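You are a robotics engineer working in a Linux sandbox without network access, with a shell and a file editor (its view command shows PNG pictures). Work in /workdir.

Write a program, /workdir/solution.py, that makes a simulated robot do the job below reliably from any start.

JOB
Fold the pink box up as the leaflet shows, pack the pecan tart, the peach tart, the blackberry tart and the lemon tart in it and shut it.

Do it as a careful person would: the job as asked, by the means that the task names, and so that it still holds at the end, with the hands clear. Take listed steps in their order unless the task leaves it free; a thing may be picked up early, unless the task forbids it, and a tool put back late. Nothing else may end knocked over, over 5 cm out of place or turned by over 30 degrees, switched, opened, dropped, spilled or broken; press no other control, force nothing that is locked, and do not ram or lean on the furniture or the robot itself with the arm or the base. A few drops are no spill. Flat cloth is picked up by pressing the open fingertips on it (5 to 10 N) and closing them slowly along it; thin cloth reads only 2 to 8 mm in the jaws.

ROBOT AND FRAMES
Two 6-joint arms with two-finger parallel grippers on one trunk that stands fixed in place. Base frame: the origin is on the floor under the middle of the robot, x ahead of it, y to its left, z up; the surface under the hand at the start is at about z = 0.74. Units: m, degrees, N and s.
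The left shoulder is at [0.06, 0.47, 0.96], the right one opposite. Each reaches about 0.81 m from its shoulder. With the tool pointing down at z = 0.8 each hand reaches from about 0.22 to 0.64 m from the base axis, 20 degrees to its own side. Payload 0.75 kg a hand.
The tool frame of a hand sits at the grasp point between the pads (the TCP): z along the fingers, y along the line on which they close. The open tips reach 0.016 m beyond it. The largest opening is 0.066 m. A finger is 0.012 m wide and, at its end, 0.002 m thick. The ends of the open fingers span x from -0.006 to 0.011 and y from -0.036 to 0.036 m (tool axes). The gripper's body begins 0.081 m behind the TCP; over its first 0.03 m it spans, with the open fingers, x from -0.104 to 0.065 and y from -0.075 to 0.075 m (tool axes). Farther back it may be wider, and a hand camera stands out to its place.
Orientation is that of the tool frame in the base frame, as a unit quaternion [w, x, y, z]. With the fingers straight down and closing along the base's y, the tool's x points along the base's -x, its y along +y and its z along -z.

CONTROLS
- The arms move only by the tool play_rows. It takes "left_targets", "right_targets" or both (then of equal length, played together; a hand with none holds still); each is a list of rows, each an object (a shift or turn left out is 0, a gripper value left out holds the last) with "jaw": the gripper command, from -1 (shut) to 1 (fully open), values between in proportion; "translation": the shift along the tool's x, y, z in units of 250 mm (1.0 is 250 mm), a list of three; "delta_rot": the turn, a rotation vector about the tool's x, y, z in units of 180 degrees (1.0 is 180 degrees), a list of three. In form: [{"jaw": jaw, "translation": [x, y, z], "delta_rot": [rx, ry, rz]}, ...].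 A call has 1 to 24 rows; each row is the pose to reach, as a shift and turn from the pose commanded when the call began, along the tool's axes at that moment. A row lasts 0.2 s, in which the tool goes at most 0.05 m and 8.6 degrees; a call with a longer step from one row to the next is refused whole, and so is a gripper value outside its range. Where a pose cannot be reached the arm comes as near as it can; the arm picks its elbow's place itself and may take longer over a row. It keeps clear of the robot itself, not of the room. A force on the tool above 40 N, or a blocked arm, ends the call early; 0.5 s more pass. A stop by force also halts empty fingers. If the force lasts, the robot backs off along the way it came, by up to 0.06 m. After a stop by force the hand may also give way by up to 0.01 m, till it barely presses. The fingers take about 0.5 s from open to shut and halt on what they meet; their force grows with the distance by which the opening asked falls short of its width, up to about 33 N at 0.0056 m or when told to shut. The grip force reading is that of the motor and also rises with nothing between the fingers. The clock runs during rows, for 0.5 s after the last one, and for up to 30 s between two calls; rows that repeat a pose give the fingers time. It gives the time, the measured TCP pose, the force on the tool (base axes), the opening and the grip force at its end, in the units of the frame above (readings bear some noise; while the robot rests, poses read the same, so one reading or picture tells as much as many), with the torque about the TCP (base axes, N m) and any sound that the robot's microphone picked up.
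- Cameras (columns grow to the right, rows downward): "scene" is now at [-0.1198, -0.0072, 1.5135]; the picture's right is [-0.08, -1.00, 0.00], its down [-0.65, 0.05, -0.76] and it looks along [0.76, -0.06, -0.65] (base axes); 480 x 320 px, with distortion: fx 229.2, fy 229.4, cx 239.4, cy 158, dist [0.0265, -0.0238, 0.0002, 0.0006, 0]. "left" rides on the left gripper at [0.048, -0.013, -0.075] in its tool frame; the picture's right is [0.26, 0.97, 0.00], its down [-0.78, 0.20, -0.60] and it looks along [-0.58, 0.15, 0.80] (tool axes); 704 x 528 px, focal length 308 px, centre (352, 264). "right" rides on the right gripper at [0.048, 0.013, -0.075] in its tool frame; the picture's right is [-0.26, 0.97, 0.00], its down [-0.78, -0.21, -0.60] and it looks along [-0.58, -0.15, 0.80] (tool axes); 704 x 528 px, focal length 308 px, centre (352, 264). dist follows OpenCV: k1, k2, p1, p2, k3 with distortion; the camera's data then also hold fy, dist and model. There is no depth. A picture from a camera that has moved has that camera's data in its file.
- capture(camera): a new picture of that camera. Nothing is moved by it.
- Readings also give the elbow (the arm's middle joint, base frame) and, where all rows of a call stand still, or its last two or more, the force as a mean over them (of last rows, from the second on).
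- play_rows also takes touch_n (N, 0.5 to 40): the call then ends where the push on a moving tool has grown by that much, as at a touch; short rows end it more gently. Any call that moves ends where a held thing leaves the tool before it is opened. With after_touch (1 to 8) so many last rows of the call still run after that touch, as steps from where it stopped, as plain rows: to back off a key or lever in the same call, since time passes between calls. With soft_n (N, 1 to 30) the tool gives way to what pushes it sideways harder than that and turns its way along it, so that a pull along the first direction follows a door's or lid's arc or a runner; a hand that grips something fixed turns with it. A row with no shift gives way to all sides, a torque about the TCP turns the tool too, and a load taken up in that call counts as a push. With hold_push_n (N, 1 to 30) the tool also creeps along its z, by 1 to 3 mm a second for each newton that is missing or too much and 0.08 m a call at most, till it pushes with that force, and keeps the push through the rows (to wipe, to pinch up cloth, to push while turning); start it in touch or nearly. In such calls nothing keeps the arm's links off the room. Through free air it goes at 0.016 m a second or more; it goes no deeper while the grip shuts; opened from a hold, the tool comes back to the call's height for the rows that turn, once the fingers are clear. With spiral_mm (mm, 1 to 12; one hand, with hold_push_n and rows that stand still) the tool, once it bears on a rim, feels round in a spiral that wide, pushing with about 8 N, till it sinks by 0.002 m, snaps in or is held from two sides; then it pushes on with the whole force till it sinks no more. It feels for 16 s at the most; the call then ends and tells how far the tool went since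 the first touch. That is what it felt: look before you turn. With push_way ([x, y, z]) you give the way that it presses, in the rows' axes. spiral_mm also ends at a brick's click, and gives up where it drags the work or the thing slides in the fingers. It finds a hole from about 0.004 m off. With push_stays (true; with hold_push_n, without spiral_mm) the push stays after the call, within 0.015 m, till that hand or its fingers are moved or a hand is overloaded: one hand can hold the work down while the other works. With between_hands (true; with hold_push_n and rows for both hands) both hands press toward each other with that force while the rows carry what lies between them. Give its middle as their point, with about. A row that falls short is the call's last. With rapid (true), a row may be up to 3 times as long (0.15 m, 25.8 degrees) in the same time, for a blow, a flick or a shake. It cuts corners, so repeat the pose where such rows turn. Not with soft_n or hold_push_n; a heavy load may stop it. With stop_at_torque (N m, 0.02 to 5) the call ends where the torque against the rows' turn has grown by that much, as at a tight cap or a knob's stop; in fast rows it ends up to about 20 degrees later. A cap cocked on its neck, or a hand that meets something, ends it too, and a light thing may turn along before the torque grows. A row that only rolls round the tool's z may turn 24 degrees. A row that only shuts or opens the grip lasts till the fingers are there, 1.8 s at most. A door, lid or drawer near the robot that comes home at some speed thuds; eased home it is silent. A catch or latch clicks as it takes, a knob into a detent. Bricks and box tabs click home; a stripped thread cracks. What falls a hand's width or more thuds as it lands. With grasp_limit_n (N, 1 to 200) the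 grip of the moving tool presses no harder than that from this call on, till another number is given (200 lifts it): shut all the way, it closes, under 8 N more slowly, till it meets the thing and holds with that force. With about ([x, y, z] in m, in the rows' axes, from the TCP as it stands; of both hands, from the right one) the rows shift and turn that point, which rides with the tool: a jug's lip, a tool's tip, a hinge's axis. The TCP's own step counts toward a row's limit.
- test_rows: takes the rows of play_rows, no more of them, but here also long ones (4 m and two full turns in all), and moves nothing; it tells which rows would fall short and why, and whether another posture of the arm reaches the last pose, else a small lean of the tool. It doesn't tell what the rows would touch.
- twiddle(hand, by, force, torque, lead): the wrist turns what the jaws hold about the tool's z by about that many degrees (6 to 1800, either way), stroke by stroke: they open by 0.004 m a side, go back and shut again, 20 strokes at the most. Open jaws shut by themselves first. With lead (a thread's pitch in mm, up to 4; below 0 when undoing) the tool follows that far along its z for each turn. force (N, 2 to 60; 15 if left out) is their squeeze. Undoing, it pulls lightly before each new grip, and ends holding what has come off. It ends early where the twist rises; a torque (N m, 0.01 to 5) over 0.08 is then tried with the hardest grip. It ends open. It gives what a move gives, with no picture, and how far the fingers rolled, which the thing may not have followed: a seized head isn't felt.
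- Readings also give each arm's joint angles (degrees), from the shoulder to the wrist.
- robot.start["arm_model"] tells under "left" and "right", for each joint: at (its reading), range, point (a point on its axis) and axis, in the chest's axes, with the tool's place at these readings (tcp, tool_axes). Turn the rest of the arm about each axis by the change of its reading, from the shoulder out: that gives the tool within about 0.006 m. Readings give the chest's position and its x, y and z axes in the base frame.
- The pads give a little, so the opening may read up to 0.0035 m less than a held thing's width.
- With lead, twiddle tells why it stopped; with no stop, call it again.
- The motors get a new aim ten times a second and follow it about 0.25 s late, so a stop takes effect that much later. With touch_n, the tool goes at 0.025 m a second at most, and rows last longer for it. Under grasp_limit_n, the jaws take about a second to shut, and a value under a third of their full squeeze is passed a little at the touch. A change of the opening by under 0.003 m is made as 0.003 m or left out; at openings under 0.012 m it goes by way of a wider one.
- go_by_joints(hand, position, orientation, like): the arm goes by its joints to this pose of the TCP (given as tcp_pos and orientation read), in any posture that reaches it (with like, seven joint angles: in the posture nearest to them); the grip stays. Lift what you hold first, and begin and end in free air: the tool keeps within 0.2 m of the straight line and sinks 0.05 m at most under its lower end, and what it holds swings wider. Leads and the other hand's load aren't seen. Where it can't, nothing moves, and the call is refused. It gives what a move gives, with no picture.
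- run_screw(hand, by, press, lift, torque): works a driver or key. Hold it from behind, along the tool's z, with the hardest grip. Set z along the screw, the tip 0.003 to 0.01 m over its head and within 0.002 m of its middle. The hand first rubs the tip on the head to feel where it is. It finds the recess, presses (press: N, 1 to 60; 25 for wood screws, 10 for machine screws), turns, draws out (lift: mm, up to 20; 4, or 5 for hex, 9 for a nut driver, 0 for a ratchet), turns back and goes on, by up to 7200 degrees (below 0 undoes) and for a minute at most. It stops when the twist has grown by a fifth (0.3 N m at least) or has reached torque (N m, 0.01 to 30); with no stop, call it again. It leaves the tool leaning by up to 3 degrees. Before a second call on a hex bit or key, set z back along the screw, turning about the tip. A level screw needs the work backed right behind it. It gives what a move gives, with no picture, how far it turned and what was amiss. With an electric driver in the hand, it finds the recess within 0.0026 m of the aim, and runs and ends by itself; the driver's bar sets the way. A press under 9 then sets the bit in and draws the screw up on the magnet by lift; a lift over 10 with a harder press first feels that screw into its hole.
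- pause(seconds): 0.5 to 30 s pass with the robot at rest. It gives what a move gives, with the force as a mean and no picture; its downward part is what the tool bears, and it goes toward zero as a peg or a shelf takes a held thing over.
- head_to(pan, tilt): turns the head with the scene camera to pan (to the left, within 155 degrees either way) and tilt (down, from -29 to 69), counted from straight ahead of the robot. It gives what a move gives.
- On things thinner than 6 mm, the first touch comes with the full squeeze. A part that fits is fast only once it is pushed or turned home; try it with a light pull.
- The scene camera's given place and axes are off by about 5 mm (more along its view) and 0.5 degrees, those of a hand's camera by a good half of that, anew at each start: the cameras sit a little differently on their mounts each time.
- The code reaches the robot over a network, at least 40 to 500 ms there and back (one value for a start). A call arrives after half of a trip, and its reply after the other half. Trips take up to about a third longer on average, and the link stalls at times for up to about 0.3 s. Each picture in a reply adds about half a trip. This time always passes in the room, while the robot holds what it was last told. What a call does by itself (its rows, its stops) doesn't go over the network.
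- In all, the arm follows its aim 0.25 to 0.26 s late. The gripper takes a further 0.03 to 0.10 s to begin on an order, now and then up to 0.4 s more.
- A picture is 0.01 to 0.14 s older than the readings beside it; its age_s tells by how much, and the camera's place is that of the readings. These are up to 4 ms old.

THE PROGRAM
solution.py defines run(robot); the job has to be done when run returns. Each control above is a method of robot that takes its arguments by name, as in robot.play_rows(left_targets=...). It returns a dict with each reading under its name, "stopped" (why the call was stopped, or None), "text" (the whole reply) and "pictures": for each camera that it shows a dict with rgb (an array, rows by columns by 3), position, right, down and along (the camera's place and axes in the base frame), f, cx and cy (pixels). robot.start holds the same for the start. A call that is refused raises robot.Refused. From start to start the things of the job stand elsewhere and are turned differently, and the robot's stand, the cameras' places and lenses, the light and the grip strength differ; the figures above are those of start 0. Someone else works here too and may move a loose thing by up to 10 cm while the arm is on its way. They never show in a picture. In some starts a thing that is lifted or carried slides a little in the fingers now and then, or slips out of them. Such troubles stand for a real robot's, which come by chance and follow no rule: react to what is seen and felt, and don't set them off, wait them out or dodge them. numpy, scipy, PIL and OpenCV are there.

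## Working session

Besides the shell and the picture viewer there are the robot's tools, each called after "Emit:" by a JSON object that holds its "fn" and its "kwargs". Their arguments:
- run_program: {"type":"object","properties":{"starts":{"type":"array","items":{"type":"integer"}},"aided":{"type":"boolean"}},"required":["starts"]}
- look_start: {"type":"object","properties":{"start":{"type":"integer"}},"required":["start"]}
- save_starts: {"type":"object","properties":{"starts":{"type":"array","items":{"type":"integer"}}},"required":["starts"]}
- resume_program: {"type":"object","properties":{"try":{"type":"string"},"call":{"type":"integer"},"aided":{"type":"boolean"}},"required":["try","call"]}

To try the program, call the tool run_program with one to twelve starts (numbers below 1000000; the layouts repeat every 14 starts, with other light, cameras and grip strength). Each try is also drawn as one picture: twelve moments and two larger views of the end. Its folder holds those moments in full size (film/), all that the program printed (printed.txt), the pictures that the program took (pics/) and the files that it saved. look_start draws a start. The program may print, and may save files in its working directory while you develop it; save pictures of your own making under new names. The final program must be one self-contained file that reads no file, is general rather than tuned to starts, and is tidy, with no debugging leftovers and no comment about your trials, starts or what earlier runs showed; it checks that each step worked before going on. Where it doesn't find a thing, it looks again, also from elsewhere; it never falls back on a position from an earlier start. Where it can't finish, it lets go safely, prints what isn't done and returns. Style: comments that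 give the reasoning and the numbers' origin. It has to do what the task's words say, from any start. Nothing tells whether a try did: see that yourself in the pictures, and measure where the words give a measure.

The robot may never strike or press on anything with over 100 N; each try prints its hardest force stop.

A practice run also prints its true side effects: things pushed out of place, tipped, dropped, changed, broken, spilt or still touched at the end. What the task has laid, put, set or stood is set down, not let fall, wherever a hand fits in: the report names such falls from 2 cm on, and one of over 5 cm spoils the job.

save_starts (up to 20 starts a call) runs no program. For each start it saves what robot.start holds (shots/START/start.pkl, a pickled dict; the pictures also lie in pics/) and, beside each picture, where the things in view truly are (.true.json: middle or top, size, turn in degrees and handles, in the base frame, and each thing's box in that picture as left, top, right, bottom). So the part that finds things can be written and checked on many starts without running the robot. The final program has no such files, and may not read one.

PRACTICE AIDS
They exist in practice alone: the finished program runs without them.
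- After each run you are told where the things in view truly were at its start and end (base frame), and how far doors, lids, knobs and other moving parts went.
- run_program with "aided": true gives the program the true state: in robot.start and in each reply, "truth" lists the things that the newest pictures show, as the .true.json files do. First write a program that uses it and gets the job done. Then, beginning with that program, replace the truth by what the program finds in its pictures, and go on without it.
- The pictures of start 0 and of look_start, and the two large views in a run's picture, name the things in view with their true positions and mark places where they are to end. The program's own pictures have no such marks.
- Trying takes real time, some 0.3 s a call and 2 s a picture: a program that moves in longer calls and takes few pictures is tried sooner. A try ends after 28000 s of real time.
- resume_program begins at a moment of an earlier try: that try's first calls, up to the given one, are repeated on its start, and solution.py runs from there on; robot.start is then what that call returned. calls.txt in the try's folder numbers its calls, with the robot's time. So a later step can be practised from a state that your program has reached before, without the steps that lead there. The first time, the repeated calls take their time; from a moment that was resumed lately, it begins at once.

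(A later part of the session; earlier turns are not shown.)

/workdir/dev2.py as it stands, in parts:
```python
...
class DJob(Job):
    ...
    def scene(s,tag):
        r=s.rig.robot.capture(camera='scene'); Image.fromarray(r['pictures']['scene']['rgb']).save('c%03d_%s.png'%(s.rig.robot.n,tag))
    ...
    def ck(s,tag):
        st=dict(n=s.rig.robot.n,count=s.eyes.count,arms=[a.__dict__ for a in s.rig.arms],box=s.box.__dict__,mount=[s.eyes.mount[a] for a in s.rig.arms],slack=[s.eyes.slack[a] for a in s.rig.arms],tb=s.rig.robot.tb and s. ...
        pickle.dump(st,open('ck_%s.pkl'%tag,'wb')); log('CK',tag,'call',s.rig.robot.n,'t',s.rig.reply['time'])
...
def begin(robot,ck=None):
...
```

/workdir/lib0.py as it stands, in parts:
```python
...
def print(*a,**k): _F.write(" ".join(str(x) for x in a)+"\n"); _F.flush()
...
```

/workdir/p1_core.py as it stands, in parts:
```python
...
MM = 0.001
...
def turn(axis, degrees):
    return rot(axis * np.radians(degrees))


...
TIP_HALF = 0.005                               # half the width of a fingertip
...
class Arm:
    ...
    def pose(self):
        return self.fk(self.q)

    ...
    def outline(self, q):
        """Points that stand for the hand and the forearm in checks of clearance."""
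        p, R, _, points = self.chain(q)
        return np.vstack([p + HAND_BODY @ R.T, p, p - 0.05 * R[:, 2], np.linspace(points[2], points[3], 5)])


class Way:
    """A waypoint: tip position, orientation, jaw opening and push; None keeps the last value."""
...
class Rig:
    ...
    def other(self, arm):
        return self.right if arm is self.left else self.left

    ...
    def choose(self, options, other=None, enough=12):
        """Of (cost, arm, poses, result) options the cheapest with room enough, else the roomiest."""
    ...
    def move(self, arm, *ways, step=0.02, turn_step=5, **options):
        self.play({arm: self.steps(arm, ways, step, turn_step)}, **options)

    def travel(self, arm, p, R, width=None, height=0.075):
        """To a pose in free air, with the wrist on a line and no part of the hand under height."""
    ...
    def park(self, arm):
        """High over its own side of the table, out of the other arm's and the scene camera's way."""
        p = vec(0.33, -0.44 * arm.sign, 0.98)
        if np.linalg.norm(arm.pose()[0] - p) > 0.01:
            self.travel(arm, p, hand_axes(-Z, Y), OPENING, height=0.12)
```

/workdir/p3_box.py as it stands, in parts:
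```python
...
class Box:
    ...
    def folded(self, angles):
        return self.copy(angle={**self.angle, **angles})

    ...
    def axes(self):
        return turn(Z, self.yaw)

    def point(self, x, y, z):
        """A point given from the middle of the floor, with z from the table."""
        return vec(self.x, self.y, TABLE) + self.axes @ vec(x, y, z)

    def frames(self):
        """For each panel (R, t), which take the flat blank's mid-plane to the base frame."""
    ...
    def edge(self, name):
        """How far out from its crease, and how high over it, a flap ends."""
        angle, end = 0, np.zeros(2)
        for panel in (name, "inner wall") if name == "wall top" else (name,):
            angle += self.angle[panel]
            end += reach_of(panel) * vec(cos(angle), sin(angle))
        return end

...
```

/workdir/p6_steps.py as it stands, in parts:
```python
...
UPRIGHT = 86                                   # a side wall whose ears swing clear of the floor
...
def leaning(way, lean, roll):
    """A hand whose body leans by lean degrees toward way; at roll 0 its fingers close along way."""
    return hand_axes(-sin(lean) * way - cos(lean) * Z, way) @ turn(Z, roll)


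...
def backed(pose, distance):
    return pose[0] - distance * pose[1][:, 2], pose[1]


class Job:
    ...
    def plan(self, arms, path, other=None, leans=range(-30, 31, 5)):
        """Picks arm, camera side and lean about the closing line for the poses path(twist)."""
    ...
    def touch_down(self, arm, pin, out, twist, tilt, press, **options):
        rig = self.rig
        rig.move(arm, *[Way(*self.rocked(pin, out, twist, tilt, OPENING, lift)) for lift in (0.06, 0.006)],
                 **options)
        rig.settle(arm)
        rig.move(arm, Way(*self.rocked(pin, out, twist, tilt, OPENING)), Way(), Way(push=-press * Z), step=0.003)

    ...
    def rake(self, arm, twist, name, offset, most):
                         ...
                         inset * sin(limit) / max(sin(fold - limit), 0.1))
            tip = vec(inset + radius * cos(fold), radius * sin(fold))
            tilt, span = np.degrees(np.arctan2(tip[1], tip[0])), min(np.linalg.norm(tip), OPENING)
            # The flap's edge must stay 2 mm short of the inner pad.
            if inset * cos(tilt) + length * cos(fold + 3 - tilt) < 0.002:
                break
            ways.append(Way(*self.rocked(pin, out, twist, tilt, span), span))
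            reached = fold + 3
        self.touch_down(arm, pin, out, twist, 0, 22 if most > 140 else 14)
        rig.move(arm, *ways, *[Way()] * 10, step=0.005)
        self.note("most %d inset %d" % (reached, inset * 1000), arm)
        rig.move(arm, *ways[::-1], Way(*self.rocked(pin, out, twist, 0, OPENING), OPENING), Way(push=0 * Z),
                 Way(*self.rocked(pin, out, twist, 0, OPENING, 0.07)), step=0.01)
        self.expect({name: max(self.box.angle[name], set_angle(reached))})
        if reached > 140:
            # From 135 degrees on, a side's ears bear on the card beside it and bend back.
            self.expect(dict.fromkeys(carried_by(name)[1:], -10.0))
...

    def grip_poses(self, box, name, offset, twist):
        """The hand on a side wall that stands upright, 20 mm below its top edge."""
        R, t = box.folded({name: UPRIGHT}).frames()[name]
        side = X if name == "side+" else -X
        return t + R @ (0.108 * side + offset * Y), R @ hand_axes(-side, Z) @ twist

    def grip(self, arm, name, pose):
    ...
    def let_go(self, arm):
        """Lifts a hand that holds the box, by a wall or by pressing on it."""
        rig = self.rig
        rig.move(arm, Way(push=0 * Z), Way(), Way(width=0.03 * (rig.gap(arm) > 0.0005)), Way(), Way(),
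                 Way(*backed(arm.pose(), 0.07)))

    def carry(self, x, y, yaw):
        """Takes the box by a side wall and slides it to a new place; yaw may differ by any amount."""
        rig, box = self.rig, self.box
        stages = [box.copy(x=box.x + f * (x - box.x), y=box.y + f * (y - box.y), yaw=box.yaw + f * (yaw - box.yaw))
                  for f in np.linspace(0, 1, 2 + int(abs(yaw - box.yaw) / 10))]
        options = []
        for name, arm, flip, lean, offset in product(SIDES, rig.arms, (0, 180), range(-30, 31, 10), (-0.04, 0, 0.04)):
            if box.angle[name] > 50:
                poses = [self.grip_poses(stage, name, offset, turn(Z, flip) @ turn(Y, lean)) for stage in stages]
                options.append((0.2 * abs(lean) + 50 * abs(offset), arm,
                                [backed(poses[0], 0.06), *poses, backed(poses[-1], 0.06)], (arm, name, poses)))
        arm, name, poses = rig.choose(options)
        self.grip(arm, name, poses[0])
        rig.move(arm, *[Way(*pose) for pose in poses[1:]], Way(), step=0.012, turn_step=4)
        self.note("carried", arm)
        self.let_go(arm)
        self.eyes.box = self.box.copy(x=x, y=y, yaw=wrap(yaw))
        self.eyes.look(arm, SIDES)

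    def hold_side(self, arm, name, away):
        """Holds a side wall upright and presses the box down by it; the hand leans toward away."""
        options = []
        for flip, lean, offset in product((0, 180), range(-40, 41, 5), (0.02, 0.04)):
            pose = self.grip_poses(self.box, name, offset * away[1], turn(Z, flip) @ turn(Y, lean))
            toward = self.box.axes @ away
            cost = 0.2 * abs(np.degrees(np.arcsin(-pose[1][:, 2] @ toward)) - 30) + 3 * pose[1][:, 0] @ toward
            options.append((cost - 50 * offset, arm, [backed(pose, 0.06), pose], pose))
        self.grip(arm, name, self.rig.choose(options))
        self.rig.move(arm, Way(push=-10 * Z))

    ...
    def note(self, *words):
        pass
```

```bash
cd /workdir && cat p5_eyes.py dev2.py dbgv.py e1.py e2.py mk.sh off.py mont.py
```

```text
# How far a hand's camera may be from where it is reckoned (m, rad), before and after calibration.
ROUGH_SLACK = np.repeat([0.008, 0.05], 3)
FINE_SLACK = np.repeat([0.001, 0.004], 3)


class Eyes:
    """Takes pictures, calibrates the arms by them and keeps track of the box."""

    def __init__(self, rig):
        self.rig = rig
        self.box = None
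        self.blank, self.nominal, self.slack, self.surveys = {}, {}, {}, []
        for arm in rig.arms:
            view = View(rig.reply["pictures"][arm.name], arm.name)
            p, R = rig.read_tcp(arm)
            self.blank[arm] = view
            self.nominal[arm] = R.T @ (view.t - p) - TIP, R.T @ view.R
            self.slack[arm] = ROUGH_SLACK
        self.mount = dict(self.nominal)

    def camera(self, arm, p, R):
        """The place and axes of a hand's camera when the fingertips have this pose."""
        place, axes = self.mount[arm]
        return p + R @ place, R @ axes

    def snap(self, arm):
        picture = self.rig.robot.capture(camera=arm.name)["pictures"][arm.name]
        view = View(picture, arm.name).placed(*self.camera(arm, *self.rig.where(arm)))
        view.arm, view.slack, view.joints = arm, self.slack[arm], self.rig.read_joints(arm)
        return self.masked(view, self.rig.other(arm))

    @staticmethod
    def masked(view, arm):
        """The view without the part that this arm's hand covers."""
        p, R = arm.pose()
        view.clear = view.clear.copy()
        for points in hand_points(arm.width + 0.006):
            pixels, depth = view.project(p + points @ R.T)
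            if (depth > 0.03).sum() > 2:
                cv2.fillConvexPoly(view.clear, cv2.convexHull(pixels[depth > 0.03].astype("i4")), 0)
        return view

    def viewpoints(self, arm, target, distance, height):
        """Reachable hand poses that put the target in the part of the picture clear of the fingers."""
        place, axes = self.mount[arm]
        ray = unit(axes @ vec(0, -0.33, 1))
        other = self.rig.other(arm)
        busy = other.outline(other.q)
        poses = []
        for lean, headings in ((0, [0]), (20, range(0, 360, 45)), (38, range(0, 360, 45))):
            for heading in headings:
                sight = turn(Z, heading) @ vec(sin(lean), 0, -cos(lean))
                for roll in range(0, 360, 45):
                    R = turn(sight, roll) @ hand_axes(sight, Y) @ hand_axes(ray, Y).T
                    p = target - distance * sight - R @ place
                    low = (p + np.vstack([HAND_BODY, 0.035 * Y, -0.035 * Y]) @ R.T)[:, 2].min()
                    if low > TABLE + height and self.rig.margin(arm, [(p, R)], busy) > 8:
                        poses.append((p, R))
        return poses

    def aim(self, arm, target, doubt, distance=0.2, height=0.08, avoid=()):
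        """Goes to the viewpoint that tells the most, at little travel and unlike those to avoid."""
        def worth(pose):
            q = arm.ik(*pose)
            view = self.masked(self.blank[arm].placed(*self.camera(arm, *pose)), self.rig.other(arm))
            view.slack = FINE_SLACK
            novelty = min([np.linalg.norm(q - old) for old in avoid] + [1.5])
            return promise(view, self.box, doubt) - 0.5 * np.linalg.norm(q - arm.q) + 3 * novelty

        poses = self.viewpoints(arm, target, distance, height) or self.viewpoints(arm, target, 0.3, height)
        if not poses:
            raise Trouble("no place to look from")
        self.rig.travel(arm, *max(poses, key=worth), OPENING, height)

    def survey(self, arm, spots):
        """Pictures of the box from unlike postures, each with its camera fitted to the box."""
        views = []
        for spot in spots:
            self.aim(arm, self.box.point(*spot), POSE_DOUBT, avoid=[v.joints + arm.zero for v in views])
            view = self.snap(arm)
            view.slack = ROUGH_SLACK
            _, (view,), _ = refine([view], self.box, {}, (30, 30, 20, 12, 8, 5, 3, 2))
            found, due = support([view], self.box)
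            if found > max(60, 0.6 * due):
                views.append(view)
        if len(views) < len(spots) - 1:
            raise Trouble("the box is not where it was seen")
        return views

    def calibrate(self, views):
        """Solves for the joints' zero errors and the cameras' mounts, from these and earlier surveys."""
        self.surveys.append((self.box, [Outline(view, self.box).search(2) for view in views]))
        arms = self.rig.arms
        own = {arm: [o.view for _, outlines in self.surveys for o in outlines if o.view.arm is arm]
               for arm in arms}
        corners = {arm: np.median([tip_corners(view, arm.name) for view in own[arm]], axis=0)
                   for arm in arms if own[arm]}
        # Zero errors are under a degree at the arm and some degrees at the wrist; then the mount.
        per_arm = np.r_[np.radians([0.7, 0.7, 0.7, 3, 3, 3]), [0.003] * 3, [0.005] * 3]
        spread = np.r_[per_arm, per_arm, [0.03, 0.03, 8] * len(self.surveys)]
        zeros = {}

        def misfit(x):
            errors, v = [x], x * spread
            for arm, part in zip(arms, v[:24].reshape(2, 12)):
                place, axes = self.nominal[arm]
                zeros[arm], self.mount[arm] = part[:6], (place + part[6:9], rot(part[9:]) @ axes)
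                if own[arm]:
                    tips = own[arm][0].placed(*self.mount[arm]).project(TIP_CORNERS - TIP)[0]
                    errors.append(((tips - corners[arm]) / 0.4).ravel())
            for (box, outlines), move in zip(self.surveys, v[24:].reshape(-1, 3)):
                self.box = changed(box, dict(zip(POSE_DOUBT, move)))
                frames = panel_frames(self.box)
                for o in outlines:
                    t, R = self.camera(o.view.arm, *o.view.arm.fk(o.view.joints + zeros[o.view.arm]))
                    errors.append(o.misfit(frames, np.r_[t - o.view.t, rotvec(R @ o.view.R.T)]) * o.clarity / 4)
            return np.concatenate(errors)

        misfit(least_squares(misfit, np.zeros(len(spread)), loss="soft_l1").x)
        for arm in corners:
            arm.q, arm.zero = arm.q + zeros[arm] - arm.zero, zeros[arm]
            self.slack[arm] = FINE_SLACK

    def overview(self):
        """The scene camera's picture, with both arms out of its way."""
        for arm in self.rig.arms:
            self.rig.park(arm)
        return View(self.rig.robot.capture(camera="scene")["pictures"]["scene"])

    def locate(self, turned=40):
        """Finds the box again, to about a centimetre, when the hands' cameras have lost it."""
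        self.box, _ = find_box(self.overview(), self.box, self.box.yaw + np.arange(-turned, turned + 1, 5))

    def glance(self, arm, creases=()):
        """Measures the box's place and the named creases from where the hand is; tells whether it could."""
        view = self.snap(arm)
        for _ in range(2):
            box, self.views, self.doubt = measure([view], self.box, creases)
            if not borne_out(self.views, box, None, 25):
                return False
            unsure = [name for name in creases if not borne_out(self.views, box, carried_by(name), 8)]
            self.box = box.folded({name: self.box.angle[name] for name in unsure})
            if not unsure:
                return True
        return False

    def look(self, arm, creases=(), **aiming):
        """The same from a viewpoint chosen for it, and from others if that one won't do."""
        target = np.mean([self.box.middle(name) for name in ("floor", *creases, *creases)], axis=0)
        tried = []
        for distance in (0.2, 0.2, 0.28, 0.28):
            self.aim(arm, target, {**POSE_DOUBT, **dict.fromkeys(creases, 10.0)}, distance, avoid=tried, **aiming)
            if self.glance(arm, creases):
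                return
            tried.append(arm.q)
        raise Trouble("the box is not as it should be")

_F=open("log.txt","a")
def log(*a): _F.write(" ".join(str(x) for x in a)+"\n"); _F.flush()
JL=False
class Spy:
    def __init__(s,robot): s._r=robot; s.start=robot.start; s.Refused=robot.Refused; s.n=0; s.tb=truth_box(robot.start.get('truth')); s.T={}; s.live=None; s.take(robot.start)
    def take(s,r):
        s.live=r.get('truth'); s.tb=truth_box(s.live,s.tb)
        for t in s.live or []: s.T[t['name']]=t
        if 'text' in r:
            for l in r['text'].split('\n'):
                if l and not l.startswith(('left','right','time','chest','head')) and any(w in l for w in('sound','click','thud','hear')): log('   TEXT',s.n,l[:150])
    def __getattr__(s,k):
        f=getattr(s._r,k)
        def g(**kw):
            s.n+=1; r=f(**kw); s.take(r); return r
        return g
class DEyes(Eyes):
    count=0
    def snap(s,arm):
        v=Eyes.snap(s,arm); s.count+=1; spy=s.rig.robot
        pickle.dump(dict(rgb=v.rgb,hand=arm.name,t=v.t,R=v.R,focal=v.focal,centre=v.centre,slack=v.slack,exp=s.box.__dict__,truth=spy.tb and spy.tb.__dict__,T=spy.live),open('v%03d.pkl'%s.count,'wb')); return v
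    def glance(s,arm,creases=(),**k):
        r=Eyes.glance(s,arm,creases,**k); spy=s.rig.robot
        draw(s.views[-1],s.box,'v%03d_%s.png'%(s.count,arm.name))
        log('LOOK%d'%s.count,'' if r else 'FAILED',show(s.box.folded({k:0 for k in CREASES if k not in creases})),'sup %d/%d'%support(s.views,s.box),'sd',' '.join('%.1f'%v for k,v in s.doubt.items() if k in creases),'| true',show(spy.tb.folded({k:0 for k in CREASES if k not in creases})) if spy.tb else '')
        return r
class DJob(Job):
    def __init__(s,robot):
        s.rig=Rig(Spy(robot)); s.eyes=DEyes(s.rig); s.left,s.right=s.rig.arms
    def note(s,tag,arm=None):
        spy=s.rig.robot; o=''
        if arm:
            p,R=s.rig.where(arm); o='%s e%s F%s w%.1f'%(arm.name[0].upper(),np.round(s.box.axes.T@(p-arm.pose()[0])*1000,1),np.round(s.rig.reply[arm.name+'_ft_force']).astype(int),s.rig.gap(arm)*1000)
        if arm and JL: o+=' dq%s way%s'%(np.degrees(s.rig.read_joints(arm)+arm.zero-arm.q).round(2),arm.way.round().astype(int))
        live=[t['name'] for t in spy.live or []]; tb=spy.tb
        if tb is not None:
            tb=tb.folded({k:0 for k,v in TN.items() if 'pink box '+v not in live}); pb=spy.T.get('pink box',{})
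            o+=' '+show(tb)+(' TILT%s z%s'%(pb.get('tilt'),pb['centre'][2]) if pb.get('tilt') else '')
        log('#%d'%spy.n,tag,o)
    def scene(s,tag):
        r=s.rig.robot.capture(camera='scene'); Image.fromarray(r['pictures']['scene']['rgb']).save('c%03d_%s.png'%(s.rig.robot.n,tag))
    def shot(s,arm,tag):
        r=s.rig.robot.capture(camera=arm.name); Image.fromarray(r['pictures'][arm.name]['rgb']).save('c%03d_%s_%s.png'%(s.rig.robot.n,tag,arm.name))
    def ck(s,tag):
        st=dict(n=s.rig.robot.n,count=s.eyes.count,arms=[a.__dict__ for a in s.rig.arms],box=s.box.__dict__,mount=[s.eyes.mount[a] for a in s.rig.arms],slack=[s.eyes.slack[a] for a in s.rig.arms],tb=s.rig.robot.tb and s.rig.robot.tb.__dict__,T=s.rig.robot.T,start=s.start0,extra=getattr(s,'extra',{}))
        pickle.dump(st,open('ck_%s.pkl'%tag,'wb')); log('CK',tag,'call',s.rig.robot.n,'t',s.rig.reply['time'])
def mkbox(d):
    b=Box(0,0,0); b.__dict__.update(d); return b
def begin(robot,ck=None):
    if robot.start['time']<1:
        j=DJob(robot); j.start0={k:v for k,v in robot.start.items()}; return j,False
    st=pickle.load(open('/workdir/runs/'+ck,'rb'))
    class R0: start=st['start']; Refused=robot.Refused
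    j=DJob(R0); j.start0=st['start']; spy=j.rig.robot; spy._r=robot; spy.n=st['n']; spy.T=st['T']; spy.tb=st['tb'] and mkbox(st['tb']); j.eyes.count=st['count']; j.extra=st['extra']
    if 'left_tcp_pos' in robot.start: j.rig.reply=robot.start
    for a,d,m,sl in zip(j.rig.arms,st['arms'],st['mount'],st['slack']): a.__dict__.update(d); j.eyes.mount[a]=m; j.eyes.slack[a]=sl
    j.eyes.box=mkbox(st['box']); return j,True
def run(robot):
    import traceback
    try: main(robot)
    except Exception: log(traceback.format_exc()[-900:])
import pickle, json
from PIL import Image
np.set_printoptions(suppress=True,precision=4,linewidth=160)
TN={'side-':'left side','side+':'right side','front ear-':'left front ear','front ear+':'right front ear','back ear-':'left back ear','back ear+':'right back ear','front wall':'front wall','wall top':'wall top','inner wall':'inner wall','back wall':'back wall','lid':'lid','wing-':'left lid wing','wing+':'right lid wing','flap':'lid flap'}
SHORT={'side-':'S-','side+':'S+','front ear-':'FE-','front ear+':'FE+','back ear-':'BE-','back ear+':'BE+','front wall':'FW','wall top':'WT','inner wall':'IW','back wall':'BW','lid':'LID','wing-':'W-','wing+':'W+','flap':'FL'}
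def truth_box(T,old=None):
    T={t['name']:t for t in T or []}; b=old.copy() if old else None
    if 'pink box' in T:
        t=T['pink box']; n=Box(t['centre'][0],t['centre'][1],t['yaw']); b=n if b is None else n.folded(b.angle)
    if b is None: return None
    for k,v in TN.items():
        if 'pink box '+v in T: b.angle[k]=T['pink box '+v]['now']
    return b
def show(b): return '(%.1f %.1f %.1f) '%(b.x*1000,b.y*1000,b.yaw)+' '.join('%s=%.0f'%(SHORT[k],v) for k,v in b.angle.items() if abs(v)>0.9)
def draw(view,box,path=None,scale=1):
    o=Outline(view,box).search(2); im=cv2.resize(np.ascontiguousarray(view.rgb),None,fx=scale,fy=scale)
    for p,c,w in zip(o.pixels,o.clarity,o.weight): cv2.circle(im,(int((p[0]+.5)*scale),int((p[1]+.5)*scale)),1 if scale==1 else 2,((0,255,0) if w==1 else (0,255,255)) if c>0.5 else (0,0,255),-1)
    if path: Image.fromarray(im).save(path)
    return im
def mkbox(d):
    b=Box(0,0,0); b.__dict__.update(d); return b
def main(robot):
    j,_=begin(robot,'023_start8/ck_cal.pkl'); rig,eyes=j.rig,j.eyes; L,R=rig.arms
    j.drag(L,0.43,0.23)
    j.stand_up([L],'side+',73,[0.0]); j.ck('s1')
    j.stand_up([L],'side-',73,[0.0]); j.ck('s2')
    for k in range(1):
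        arm,tw=j.straddle([L],'wall top',0); j.pinch(arm,tw,'wall top',0); eyes.look(arm,['wall top','inner wall'])
    j.ck('wt')
    j.carry(0.43,0.04,0); j.ck('st')
    j.hold(L,(0,0.05,CARD),Y)
    for n in ('front ear-','front ear+'): j.turn_in_ear(R,n,80)
    j.ck('fe')
def main(robot):
    j,_=begin(robot,'038_start8/ck_s2.pkl'); rig,eyes=j.rig,j.eyes; L,R=rig.arms
    for n in ('side-','side+'):
      for most in (160,168):
        arm,tw=j.straddle([L],n,0); j.rake(arm,tw,n,0,most); eyes.look(arm,carried_by(n))
    j.ck('s3')
cat p1_core.py p3_box.py p4_vis.py p4b_scene.py p5_eyes.py p6_steps.py dbgv.py dev2.py $1 > solution.py; python3 -m py_compile solution.py
import pickle
exec(''.join(open('/workdir/'+f).read() for f in('p1_core.py','p3_box.py','p4_vis.py','p4b_scene.py','p5_eyes.py','p6_steps.py','dbgv.py')))
def load(ck):
    st=pickle.load(open('/workdir/runs/'+ck,'rb'))
    class R0: start=st['start']
    j=Job(R0)
    for a,d,m,sl in zip(j.rig.arms,st['arms'],st['mount'],st['slack']): a.__dict__.update(d); j.eyes.mount[a]=m; j.eyes.slack[a]=sl
    j.eyes.box=mkbox(st['box']); return j
def why(rig,arm,p,R,other=None):
    q=arm.ik(p,R)
    if q is None: return 'unreachable'
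    read=q-arm.zero; pts=arm.outline(q)
    d=dict(plate=np.maximum(pts[:,0]-0.19,pts[:,2]-0.86).min()*1e3,far=rig.far_limit(pts).min()*1e3,table=(pts[:len(HAND_BODY),2].min()-TABLE)*1e3,
      other=(np.linalg.norm(pts[:,None]-other.outline(other.q)[None],axis=2).min()-0.05)*1e3 if other else 999,lo=np.degrees((read-Q_LOW).min()),sh=3*np.degrees(Q_HIGH-read)[1],hi=np.degrees((Q_HIGH-read).min()),wr=np.degrees(read[4]-.2),el=np.degrees(read[2]-.45))
    k=min(d,key=d.get); return '%s %.0f q%s'%(k,d[k],np.degrees(read).round().astype(int))
import sys,glob
from PIL import Image, ImageDraw
def mont(files,cols,w,out='dbg/a.png',rot=True):
    ims=[]
    for f in files:
        im=Image.open(f).convert('RGB')
        if rot and ('left' in f.split('/')[-1] or 'right' in f.split('/')[-1]): im=im.rotate(180)
        im=im.resize((w,int(w*im.height/im.width)),Image.LANCZOS); ImageDraw.Draw(im).text((4,4),f.split('/')[-1],fill=(255,255,0)); ims.append(im)
    h=max(i.height for i in ims); rows=(len(ims)+cols-1)//cols
    W=Image.new('RGB',(w*cols,h*rows))
    for i,im in enumerate(ims): W.paste(im,((i%cols)*w,(i//cols)*h))
    W.save(out)
if __name__=='__main__':
    cols,w=int(sys.argv[1]),int(sys.argv[2]); mont(sys.argv[3:],cols,w)
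```

View /workdir/start0/pics/000_scene.png

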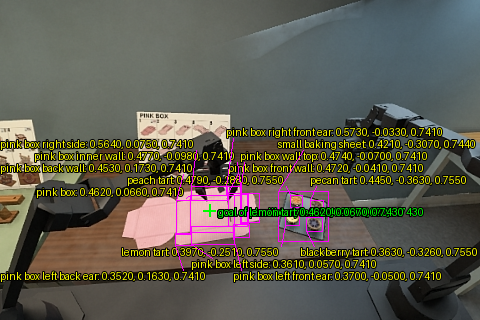

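```bash
cd /workdir && cut -c1-210 runs/045_start8/log.txt | head -50; echo; cut -c1-200 runs/046_start8/log.txt | head -30; ls runs/045_start8 runs/045_start8/film | head -40
```

```text
#254 front (-198, 2, 30, 0) R e[-1.4 -1.1  0.1] F[-5 -3  4] w0.0 (426.0 40.0 0.0) S+=86 S-=84 FE-=75 BE+=-13 BE-=-7 WT=7
#255 front (-186, 2, 30, 0) R e[-1.2 -2.2  0.1] F[-6 -5  4] w0.0 (427.0 40.0 0.0) S+=86 S-=84 FE+=82 FE-=75 BE+=-13 BE-=-7 WT=6
#256 front (-185, 8, 30, 0) R e[-0.8 -2.8 -1. ] F[-1 -1 -4] w0.0 (427.0 40.0 0.0) S+=86 S-=84 FE+=82 FE-=75 BE+=-13 BE-=-7 FW=1 WT=8
#257 front (-183, 16, 30, 0) R e[-0.5 -3.6 -1.6] F[ 0 -2 -6] w0.0 (427.0 40.0 0.0) S+=86 S-=84 FE+=82 FE-=75 BE+=-13 BE-=-7 FW=4 WT=10 IW=2
#258 front (-179, 26, 30, 0) R e[ 0.9 -4.8 -1.7] F[-1 -3 -6] w0.0 (427.0 41.0 0.0) S+=86 S-=84 FE+=82 FE-=75 BE+=-13 BE-=-7 FW=6 WT=14 IW=4
#259 front (-171, 36, 30, 0) R e[ 3.8 -8.2 -2.8] F[-1 -5 -5] w0.0 (428.0 41.0 1.0) S+=86 S-=84 FE+=82 FE-=75 BE+=-13 BE-=-7 FW=8 WT=18 IW=7
#260 front (-158, 47, 30, 0) R e[  6.2 -11.4  -0.8] F[-1 -6 -4] w0.0 (430.0 42.0 2.0) S+=86 S-=84 FE+=82 FE-=75 BE+=-13 BE-=-7 FW=10 WT=27 IW=13
#261 front (-142, 61, 30, 0) R e[ 3.  -1.6  1.7] F[2 0 0] w0.0 (429.0 42.0 1.0) S+=86 S-=84 FE+=82 FE-=75 BE+=-13 BE-=-7 FW=15 WT=50 IW=14
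#262 front (-124, 75, 30, 14) R e[ 2.  -2.1  1.1] F[ 1 -2 -6] w13.7 (429.0 42.0 1.0) S+=86 S-=84 FE+=82 FE-=75 BE+=-13 BE-=-7 FW=30 WT=52 IW=11
#263 front (-103, 83, 33, 30) R e[1.2 0.6 3.2] F[-6 -6  2] w30.0 (429.0 42.0 1.0) S+=85 S-=80 FE+=83 FE-=78 BE+=-13 BE-=-7 FW=47 WT=52 IW=10
#264 front (-81, 86, 36, 45) R e[ 0.6 -0.9  3.4] F[-4 -6  5] w45.2 (429.0 42.0 1.0) S+=84 S-=78 FE+=85 FE-=81 BE+=-13 BE-=-7 FW=60 WT=52 IW=10
#265 front (-60, 83, 37, 52) R e[0.2 0.4 4.3] F[-4 -5  4] w50.7 (429.0 42.0 1.0) S+=84 S-=77 FE+=87 FE-=85 BE+=-13 BE-=-7 FW=74 WT=52 IW=9
#266 front (-43, 77, 37, 52) R e[-0.1  3.5  6.2] F[-6 -7  5] w50.3 (429.0 42.0 1.0) S+=84 S-=78 FE+=94 FE-=100 BE+=-13 BE-=-7 FW=91 WT=45 IW=8
#267 front (-38, 67, 25, 51) R e[0.3 4.1 7.2] F[-7 -7  5] w50.7 (429.0 42.0 1.0) S+=83 S-=80 FE+=98 FE-=102 BE+=-13 BE-=-7 FW=91 WT=54 IW=11
#268 front (-37, 56, 13, 48) R e[0.9 4.6 7.7] F[-5 -8  3] w48.0 (429.0 42.0 1.0) S+=83 S-=83 FE+=102 FE-=102 BE+=-13 BE-=-7 FW=92 WT=62 IW=15
#269 front (-42, 44, 0, 42) R e[1.1 5.1 8.5] F[ -6 -10   6] w42.9 (429.0 42.0 1.0) S+=84 S-=84 FE+=101 FE-=101 BE+=-13 BE-=-7 FW=91 WT=52 IW=43
#270 front (-52, 33, 0, 32) R e[ 2.3  6.2 18.7] F[4 7 9] w33.9 (429.0 42.0 1.0) S+=84 S-=84 FE+=100 FE-=100 BE+=-13 BE-=-7 FW=91 WT=48 IW=50
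#271 front (-63, 27, 0, 21) R e[ 3.9  7.4 25. ] F[ 2  3 14] w24.6 (431.0 43.0 2.0) S+=84 S-=84 FE+=99 FE-=99 BE+=-13 BE-=-7 FW=91 WT=42 IW=61
#272 front (-68, 25, 0, 16) R e[ 5.4  7.8 27. ] F[ 2  1 14] w19.5 (431.0 43.0 2.0) S+=84 S-=84 FE+=98 FE-=98 BE+=-13 BE-=-7 FW=91 WT=37 IW=72
#273 squeezed R e[ 5.8  6.4 26.9] F[ 2  2 15] w16.4 (431.0 43.0 2.0) S+=84 S-=84 FE+=96 FE-=96 BE+=-13 BE-=-7 FW=91 WT=40 IW=74
#275 released R e[-5.2  4.7  0.9] F[ 1  1 -5] w29.6 (432.0 43.0 2.0) S+=85 S-=84 FE+=83 FE-=82 BE+=-13 BE-=-7 FW=52 WT=31 IW=42
LOOK37 FAILED (426.5 43.6 0.3) FW=90 sup 57/203 sd 1.7 | true (432.0 43.0 2.0) FW=52
LOOK38 FAILED (432.6 45.9 2.6) FW=90 sup 163/255 sd 1.5 | true (432.0 43.0 2.0) FW=40
LOOK39 FAILED (433.7 44.0 2.4) FW=90 sup 157/235 sd 0.9 | true (432.0 43.0 2.0) FW=40
LOOK40 FAILED (432.1 50.6 2.6) FW=90 sup 130/210 sd 1.2 | true (432.0 43.0 2.0) FW=40
Traceback (most recent call last):
  File "solution.py", line 1500, in run
    try: main(robot)
         ~~~~^^^^^^^
  File "solution.py", line 1505, in main
    eyes.look(R,['front wall'])
    ~~~~~~~~~^^^^^^^^^^^^^^^^^^
  File "solution.py", line 1060, in look
    raise Trouble("the box is not as it should be")
<run_path>.Trouble: the box is not as it should be


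LOOK23  (421.6 190.4 6.2) S-=71 sup 118/125 sd 0.6 | true (422.0 188.0 6.0) S-=71
#142 most 160 inset 45 L e[-5.4  0.4  0.1] F[-11   4  32] w25.0 (423.0 188.0 6.0) S+=68 S-=145 FE-=-24 BE-=-24
LOOK24 FAILED (428.9 191.2 6.6) S-=84 FE-=-10 BE-=-10 sup 174/201 sd 0.5 0.7 0.6 | true (429.0 188.0 6.0) S-=83 FE-=-8 BE-=-8
LOOK25  (428.6 191.3 6.6) S-=84 FE-=-8 BE-=-7 sup 256/272 sd 0.3 0.3 0.4 | true (429.0 188.0 6.0) S-=83 FE-=-8 BE-=-8
LOOK26  (428.9 191.6 6.6) S-=83 sup 137/142 sd 0.6 | true (429.0 188.0 6.0) S-=83
ll last):
  File "solution.py", line 1500, in run
    try: main(robot)
         ~~~~^^^^^^^
  File "solution.py", line 1506, in main
    arm,tw=j.straddle([L],n,0); j.rake(arm,tw,n,0,most); eyes.look(arm,carried_by(n))
                                ~~~~~~^^^^^^^^^^^^^^^^^
  File "solution.py", line 1235, in rake
    rig.move(arm, *ways, *[Way()] * 10, step=0.005)
    ~~~~~~~~^^^^^^^^^^^^^^^^^^^^^^^^^^^^^^^^^^^^^^^
  File "solution.py", line 342, in move
    self.play({arm: self.steps(arm, ways, step, turn_step)}, **options)
    ~~~~~~~~~^^^^^^^^^^^^^^^^^^^^^^^^^^^^^^^^^^^^^^^^^^^^^^^^^^^^^^^^^^
  File "solution.py", line 335, in play
    raise Stopped("the arm was stopped: %s" % reason)
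<run_path>.Stopped: the arm was stopped: stopped in row 20 (left hand): the force on the tool passed its limit at 40 N (the readings are from after the stop); the commanded pose is now the measured on

runs/045_start8:
c274_squeezed.png
calls.txt
film
film.png
log.txt
pics
printed.txt
solution.py
v037.pkl
v037_right.png
v038.pkl
v038_right.png
v039.pkl
v039_right.png
v040.pkl
v040_right.png

runs/045_start8/film:
00_411s.png
01_438s.png
02_438s.png
03_464s.png
04_489s.png
05_489s.png
06_517s.png
07_517s.png
08_545s.png
09_562s.png
10_562s.png
11_581s.png
```

```bash
cd /workdir && cut -c1-200 runs/044_start8/log.txt | head -70; python3 -c "import mujoco; print(mujoco.__version__)"; nproc; free -g | head -2; python3 -c "import scipy, numpy, cv2; print(scipy.__version__, numpy.__version__, cv2.__version__)"; which gcc g++ cc
```

```text
#210 grip L e[ 2.5 -1.9  2.2] F[-1  2  2] w2.0 (431.0 196.0 5.0) S+=86 S-=85 FE+=-13 FE-=-7 BE+=-13 BE-=-7 WT=7
#211 carried L e[-1.  -0.8  3.1] F[-6  8  2] w2.0 (429.0 42.0 1.0) S+=85 S-=85 FE+=-13 FE-=-7 BE+=-13 BE-=-7 WT=7
LOOK32  (429.4 44.9 0.7) S+=86 S-=84 sup 211/224 sd 0.3 0.4 | true (429.0 42.0 1.0) S+=85 S-=84
CK st call 214 t 432.2
#220 grip L e[-1.4 -1.7  0.7] F[0 1 3] w2.0 (428.0 41.0 0.0) S+=85 S-=86 FE-=-7 BE+=-13 BE-=-7 WT=7
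#224 sweep front ear- 146 R e[ 2.8 -2.   0.8] F[-4 -8  1] w0.0 (427.0 41.0 0.0) S+=85 S-=85 FE+=-13 FE-=133 BE-=-7 WT=7
LOOK33 FAILED (427.0 43.2 0.6) S-=86 FE-=82 sup 148/261 sd 0.3 0.7 | true (427.0 41.0 0.0) S-=85 FE-=75
LOOK34  (427.3 45.3 0.3) S-=86 FE-=75 sup 206/247 sd 0.3 0.4 | true (427.0 41.0 0.0) S-=85 FE-=75
#231 let go L e[-0.8 -1.5  1.6] F[ 5 -5 -4] w29.6 (427.0 41.0 0.0) S-=84 FE-=75 BE+=-13 BE-=-7 WT=7
#238 grip L e[-0.6  1.  -1.2] F[-4  3  3] w2.0 (427.0 41.0 0.0) S+=86 S-=84 FE+=-13 FE-=75 BE+=-13 BE-=-7
#242 sweep front ear+ 146 R e[ 1.9 -2.7  0. ] F[ -9 -10   2] w0.0 (426.0 42.0 0.0) S+=87 S-=84 FE+=147 FE-=75 BE+=-13 WT=7
LOOK35  (426.6 45.5 0.1) S+=86 FE+=82 sup 207/219 sd 0.5 0.5 | true (426.0 42.0 0.0) S+=87 FE+=82
#246 let go L e[0.5 1.6 0.3] F[10 -6 -2] w29.6 (426.0 41.0 0.0) S+=86 S-=84 FE+=82 FE-=75 BE+=-13 WT=7
LOOK36  (426.5 43.6 0.3) S+=87 S-=84 FE+=83 FE-=75 sup 240/261 sd 0.4 0.4 0.4 0.3 | true (426.0 41.0 0.0) S+=86 S-=84 FE+=82 FE-=75
CK fe call 252 t 525.7
#254 front (-198, 2, 30, 0) R e[-0.7 -0.5  0.5] F[-6 -3  3] w0.0 (426.0 40.0 0.0) S+=86 S-=84 FE+=82 FE-=75 BE+=-13 BE-=-7 WT=7
#255 front (-185.5, 2, 30, 0) R e[-1.1 -2.7 -0.8] F[-7 -5  4] w0.0 (427.0 40.0 0.0) S+=86 S-=84 FE+=82 FE-=75 BE+=-13 BE-=-7 WT=6
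#256 front (-184.5, 8, 30, 0) R e[ 0.2 -2.8 -1.4] F[ 1 -1 -6] w0.0 (427.0 41.0 0.0) S+=86 S-=84 FE+=82 FE-=75 BE+=-13 BE-=-7 WT=9
#257 front (-182, 16, 30, 0) R e[ 0.3 -4.4 -1.1] F[-1 -1 -5] w0.0 (427.0 41.0 0.0) S+=86 S-=84 FE+=82 FE-=75 BE+=-13 BE-=-7 FW=4 WT=11 IW=2
#258 front (-175, 28, 30, 0) R e[ 2.6 -8.  -3. ] F[-1 -4 -5] w0.0 (428.0 41.0 1.0) S+=86 S-=84 FE+=82 FE-=75 BE+=-13 BE-=-7 FW=6 WT=15 IW=5
#259 front (-162, 36, 30, 0) R e[  8.  -14.2  -1.9] F[-1 -7 -4] w0.0 (430.0 42.0 2.0) S+=86 S-=84 FE+=82 FE-=75 BE+=-13 BE-=-7 FW=5 WT=22 IW=10
#260 front (-143, 38, 30, 0) R e[ 13.8 -14.8   3.7] F[ -5 -10   6] w0.0 (433.0 44.0 3.0) S+=86 S-=84 FE+=82 FE-=75 BE+=-13 BE-=-7 WT=47 IW=15
#261 front (-128, 40, 30, 0) R e[ 5.4 -8.7 -0.8] F[-6 -7  3] w0.0 (433.0 44.0 3.0) S+=86 S-=84 FE+=82 FE-=75 BE+=-13 BE-=-7 FW=7 WT=66 IW=11
#262 front (-112, 42, 30, 0) R e[ 5.8 -8.3 -1. ] F[-7 -8  2] w0.0 (433.0 44.0 3.0) S+=86 S-=84 FE+=82 FE-=75 BE+=-13 BE-=-7 FW=10 WT=89 IW=11
#263 front (-97, 43, 30, 0) R e[ 5.9 -8.2 -0.6] F[-8 -8  2] w0.0 (433.0 44.0 3.0) S+=86 S-=84 FE+=82 FE-=75 BE+=-13 BE-=-7 FW=11 WT=108 IW=10
#264 front (-84, 44, 30, 0) R e[ 5.5 -6.6  0.2] F[-7 -8  3] w0.0 (433.0 44.0 3.0) S+=86 S-=84 FE+=82 FE-=83 BE+=-13 BE-=-7 FW=10 WT=121 IW=9
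#265 front (-84, 58, 30, 0) R e[-0.6  0.3  2.3] F[ 2  2 -5] w0.0 (433.0 44.0 3.0) S+=86 S-=84 FE+=82 FE-=75 BE+=-13 BE-=-7 WT=61 IW=2
#266 front (-80, 70, 25, 10) R e[-0.3 -0.4  0.7] F[-1  0 -4] w10.1 (433.0 44.0 3.0) S+=86 S-=84 FE+=82 FE-=75 BE+=-13 BE-=-7 WT=61 IW=2
#267 front (-69, 71, 15, 25) R e[-1.7 -0.2  0.5] F[-7 -9  1] w25.0 (433.0 44.0 3.0) S+=86 S-=84 FE+=82 FE-=75 BE+=-13 BE-=-7 WT=61 IW=2
#268 front (-58, 66, 5, 36) R e[-2.8  0.6  1.5] F[-7 -9  0] w35.9 (433.0 44.0 3.0) S+=86 S-=84 FE+=82 FE-=75 BE+=-13 BE-=-7 WT=61 IW=2
#269 front (-51, 57, 0, 42) R e[-1.5 -0.7  0.4] F[ -9 -11   1] w42.1 (433.0 44.0 3.0) S+=86 S-=84 FE+=82 FE-=75 BE+=-13 BE-=-7 WT=61 IW=2
#270 front (-50, 44, 0, 42) R e[-0.5 -0.6  0.4] F[-3 -3  2] w42.1 (433.0 44.0 3.0) S+=86 S-=84 FE+=82 FE-=75 BE+=-13 BE-=-7 WT=61 IW=2
#271 front (-57, 34, 0, 29) R e[-0.5 -0.5  2. ] F[1 2 3] w28.9 (433.0 44.0 3.0) S+=86 S-=84 FE+=82 FE-=75 BE+=-13 BE-=-7 WT=61 IW=2
#272 front (-66, 27, 0, 19) R e[ 0.3 -1.7  0.7] F[12 14 -3] w19.1 (433.0 44.0 3.0) S+=86 S-=84 FE+=82 FE-=75 BE+=-13 BE-=-7 WT=61 IW=2
#273 front (-69, 25, 0, 16) R e[ 0.3 -0.9  0.5] F[12 14 -4] w16.4 (433.0 44.0 3.0) S+=86 S-=84 FE+=82 FE-=75 BE+=-13 BE-=-7 WT=61 IW=2
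#274 squeezed R e[ 0.5 -0.8  1.6] F[ 5  8 -3] w0.8 (433.0 44.0 3.0) S+=86 S-=84 FE+=82 FE-=75 BE+=-13 BE-=-7 WT=61 IW=2
#276 released R e[ 0.8 -1.8 -0.2] F[ 1  1 -5] w30.0 (433.0 44.0 3.0) S+=86 S-=84 FE+=82 FE-=75 BE+=-13 BE-=-7 WT=61 IW=2
LOOK37 FAILED (432.9 46.8 2.7) S+=88 S-=84 WT=38 IW=26 sup 160/227 sd 0.7 0.4 6.4 6.6 0.9 | true (433.0 44.0 3.0) S+=86 S-=84 WT=61 IW=2
LOOK38 FAILED (433.4 46.7 3.0) S+=87 S-=84 WT=38 IW=26 sup 244/266 sd 0.5 0.4 6.4 6.7 1.3 | true (433.0 44.0 3.0) S+=86 S-=84 WT=61 IW=2
LOOK39  (433.2 46.0 2.8) S+=87 S-=83 WT=41 IW=24 sup 196/225 sd 0.5 0.4 6.7 7.0 1.8 | true (433.0 44.0 3.0) S+=86 S-=84 WT=61 IW=2
CK fw call 282 t 576.9
3.10.0
2
               total        used        free      shared  buff/cache   available
Mem:               3           0           3           0           0           3
1.16.1 2.3.5 4.12.0which: no gcc in (/usr/local/sbin:/usr/local/bin:/usr/sbin:/usr/bin:/sbin:/bin)
which: no g++ in (/usr/local/sbin:/usr/local/bin:/usr/sbin:/usr/bin:/sbin:/bin)
which: no cc in (/usr/local/sbin:/usr/local/bin:/usr/sbin:/usr/bin:/sbin:/bin)
```

```bash
cd /workdir
python3 - <<'E'
import re
s=open('p6_steps.py').read()
s=s.replace('''    def grip_poses(self, box, name, offset, twist):
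        """The hand on a side wall that stands upright, 20 mm below its top edge."""
        R, t = box.folded({name: UPRIGHT}).frames()[name]''','''    def grip_poses(self, box, name, offset, twist, angle=UPRIGHT):
        """The hand on a side wall that stands upright, 20 mm below its top edge."""
        R, t = box.folded({name: angle}).frames()[name]''')
s=s.replace('''        rig = self.rig
        rig.park(rig.other(arm))
        rig.travel(arm, *backed(pose, 0.06), 0.05)''','''        rig = self.rig
        rig.travel(arm, *backed(pose, 0.06), 0.05)''')
s=s.replace('''        arm, name, poses = rig.choose(options)
        self.grip(''','''        arm, name, poses = rig.choose(options)
        rig.park(rig.other(arm))
        self.grip(''')
s=s.replace('''    def hold_side(self, arm, name, away):''','''    def hold_side(self, arm, name, away, angle=UPRIGHT):''')
s=s.replace('''offset * away[1], turn(Z, flip) @ turn(Y, lean))
            toward''','''offset * away[1], turn(Z, flip) @ turn(Y, lean), angle)
            toward''')
s=s.replace('''        self.grip(arm, name, self.rig.choose(options))''','''        other = self.rig.other(arm)
        self.grip(arm, name, self.rig.choose(options, other.outline(other.q)))''')
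s=s.replace('''        self.touch_down(arm, pin, out, twist, 0, 22 if most > 140 else 14)''','''        self.touch_down(arm, pin, out, twist, 0, 14)''')
open('p6_steps.py','w').write(s)
E
cat > e2.py <<'E'
S1=[(-205, 40, 30, 0), (-198, 2, 30, 0), (-186, 2, 30, 0), (-185, 8, 30, 0), (-183, 16, 30, 0),
    (-179, 26, 30, 0), (-171, 36, 30, 0), (-158, 47, 30, 0), (-142, 61, 30, 0), (-124, 75, 30, 14),
    (-103, 83, 33, 30), (-81, 86, 36, 45), (-60, 83, 37, 52), (-43, 77, 37, 52),
    (-38, 67, 25, 51), (-37, 56, 15, 48), (-38, 48, 15, 48)]
S2=[(-38, 46, 10, 47),(-40, 41, 5, 44), (-43, 34, 0, 40),(-48, 28, 0, 35), (-54, 23, 0, 29), (-61, 19, 0, 22), (-68, 17, 0, 15)]
def main(robot):
    j,_=begin(robot,'044_start8/ck_fe.pkl'); rig,eyes=j.rig,j.eyes; L,R=rig.arms
    j.let_go(L); rig.park(R); j.hold_side(L,'side+',Y,91)
    box=j.box; front=box.axes@-Y
    def path(twist):
        ways=[]
        for y,z,lean,span in S1+S2:
            Rm=leaning(front,lean,0); tip=box.point(0,y*MM,z*MM)+span*MM/2*Rm[:,1]
            ways.append(Way(tip+TIP_HALF*abs((Rm@twist)[2,0])*Z,Rm@twist,span*MM,-1.5*front*(-150<y<-60 and z>50)))
        return ways
    ways=path(j.plan([R],lambda t:[(w.p,w.R) for w in path(t)[:len(S1)]],L)[1])
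    rig.travel(R,ways[0].p,ways[0].R,0)
    rig.move(R,*ways[1:11],step=0.006); j.note('up',R)
    for k in range(11,len(S1)):
        rig.move(R,ways[k],step=0.006); j.note('f %s'%(S1[k],),R)
    j.let_go(L); j.note('let go',L)
    j.hold_side(L,'side-',Y,91); j.note('held',R); j.ck('hood')
    for k in range(len(S2)):
        rig.move(R,ways[len(S1)+k],step=0.004); j.note('f %s'%(S2[k],),R)
    rig.move(R, Way(width=0), *[Way()] * 8, grasp_limit_n=15); j.note('squeezed',R); j.scene('sq')
    rig.move(R, Way(width=0.03), Way(), Way(), Way(*backed(R.pose(), 0.07)), grasp_limit_n=200); j.note('released',R)
    j.let_go(L); j.note('let go',L); j.ck('fw')
E
sh mk.sh e2.py
```

```text
(no output)
```

Emit:
{"fn": "resume_program", "kwargs": {"try": "044_start8", "call": 252, "aided": true}}

```text
start 8: the program ran to its end; ended at 590 s after 35 calls; force stops 0; side effects: tart box inner is still touched; picture: runs/047_start8/film.png
truly, at the start (base frame, m): pink box middle [0.445, 0.049, 0.741], turned 1.0 degrees; pecan tart middle [0.453, -0.267, 0.755], turned -179.0 degrees; pink box inside top [0.445, 0.051, 0.743], turned 1.0 degrees; peach tart middle [0.371, -0.269, 0.755], turned -142.0 degrees; blackberry tart middle [0.455, -0.357, 0.755], turned -105.0 degrees; lemon tart middle [0.373, -0.359, 0.755], turned -68.0 degrees; small baking sheet middle [0.413, -0.313, 0.744], turned -179.0 degrees; pink box left side middle [0.343, 0.048, 0.741], turned to -0.0 degrees (shut 90.0, open 0.0); pink box left front ear middle [0.344, -0.059, 0.741], turned to -0.0 degrees (shut 90.0, open 0.0); pink box left back ear middle [0.342, 0.155, 0.741], turned to 0.0 degrees (shut 90.0, open 0.0); pink box front wall middle [0.446, -0.058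, 0.741], turned to -0.0 degrees (shut 90.0, open 0.0); pink box wall top middle [0.446, -0.087, 0.741], turned to -0.0 degrees (shut 90.0, open 0.0); pink box inner wall middle [0.446, -0.115, 0.741], turned to 0.0 degrees (shut 90.0, open 0.0); pink box back wall middle [0.444, 0.157, 0.741], turned to -0.0 degrees (shut 90.0, open 0.0); pink box left lid wing middle [0.351, 0.261, 0.741], turned to 0.0 degrees (shut 90.0, open 0.0); pink box right side middle [0.547, 0.05, 0.741], turned to -0.0 degrees (shut 90.0, open 0.0)
truly, at the end (base frame, m): pink box middle [0.428, 0.048, 0.741], turned 1.0 degrees; pecan tart middle [0.453, -0.267, 0.755], turned -179.0 degrees; pink box inside top [0.428, 0.049, 0.743], turned 1.0 degrees; peach tart middle [0.371, -0.269, 0.755], turned -142.0 degrees; blackberry tart middle [0.455, -0.357, 0.755], turned -105.0 degrees; lemon tart middle [0.373, -0.359, 0.755], turned -68.0 degrees; pink box inner wall middle [0.43, -0.033, 0.813], turned to 1.9 degrees (shut 90.0, open 0.0); pink box wall top middle [0.43, -0.051, 0.791], turned to 61.0 degrees (shut 90.0, open 0.0); pink box front wall middle [0.43, -0.044, 0.765], turned to 67.6 degrees (shut 90.0, open 0.0); pink box left back ear middle [0.343, 0.152, 0.767], turned to -7.1 degrees (shut 90.0, open 0.0); pink box left side middle [0.349, 0.046, 0.767], turned to 84.2 degrees (shut 90.0, open 0.0); pink box back wall middle [0.426, 0.155, 0.741], turned to 0.0 degrees (shut 90.0, open 0.0); pink box right side middle [0.506, 0.049, 0.767], turned to 86.3 degrees (shut 90.0, open 0.0); pink box left lid wing middle [0.332, 0.258, 0.742], turned to 0.2 degrees (shut 90.0, open 0.0); pink box right back ear middle [0.51, 0.155, 0.767], turned to -12.5 degrees (shut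 90.0, open 0.0); pink box lid middle [0.424, 0.257, 0.741], turned to -0.0 degrees (shut 90.0, open 0.0)
truly, parts that move: pink box left side turns from 90 (shut) to 0 (open) degrees: -0 at the start, -0 to 90.9 on the way, 84.2 at the end; pink box left front ear turns from 90 (shut) to 0 (open) degrees: -0 at the start, -0 to 102.7 on the way, 86 at the end; pink box left back ear turns from 90 (shut) to 0 (open) degrees: 0 at the start, -7.1 to 0 on the way, -7.1 at the end; pink box front wall turns from 90 (shut) to 0 (open) degrees: -0 at the start, -0 to 90.7 on the way, 67.6 at the end; pink box wall top turns from 90 (shut) to 0 (open) degrees: -0 at the start, -0 to 93.4 on the way, 61 at the end; pink box inner wall turns from 90 (shut) to 0 (open) degrees: 0 at the start, -0.6 to 13.2 on the way, 1.9 at the end; pink box back wall turns from 90 (shut) to 0 (open) degrees: -0 at the start, -0 to 0.2 on the way, 0 at the end; pink box left lid wing turns from 90 (shut) to 0 (open) degrees: 0 at the start, 0 to 0.2 on the way, 0.2 at the end
```

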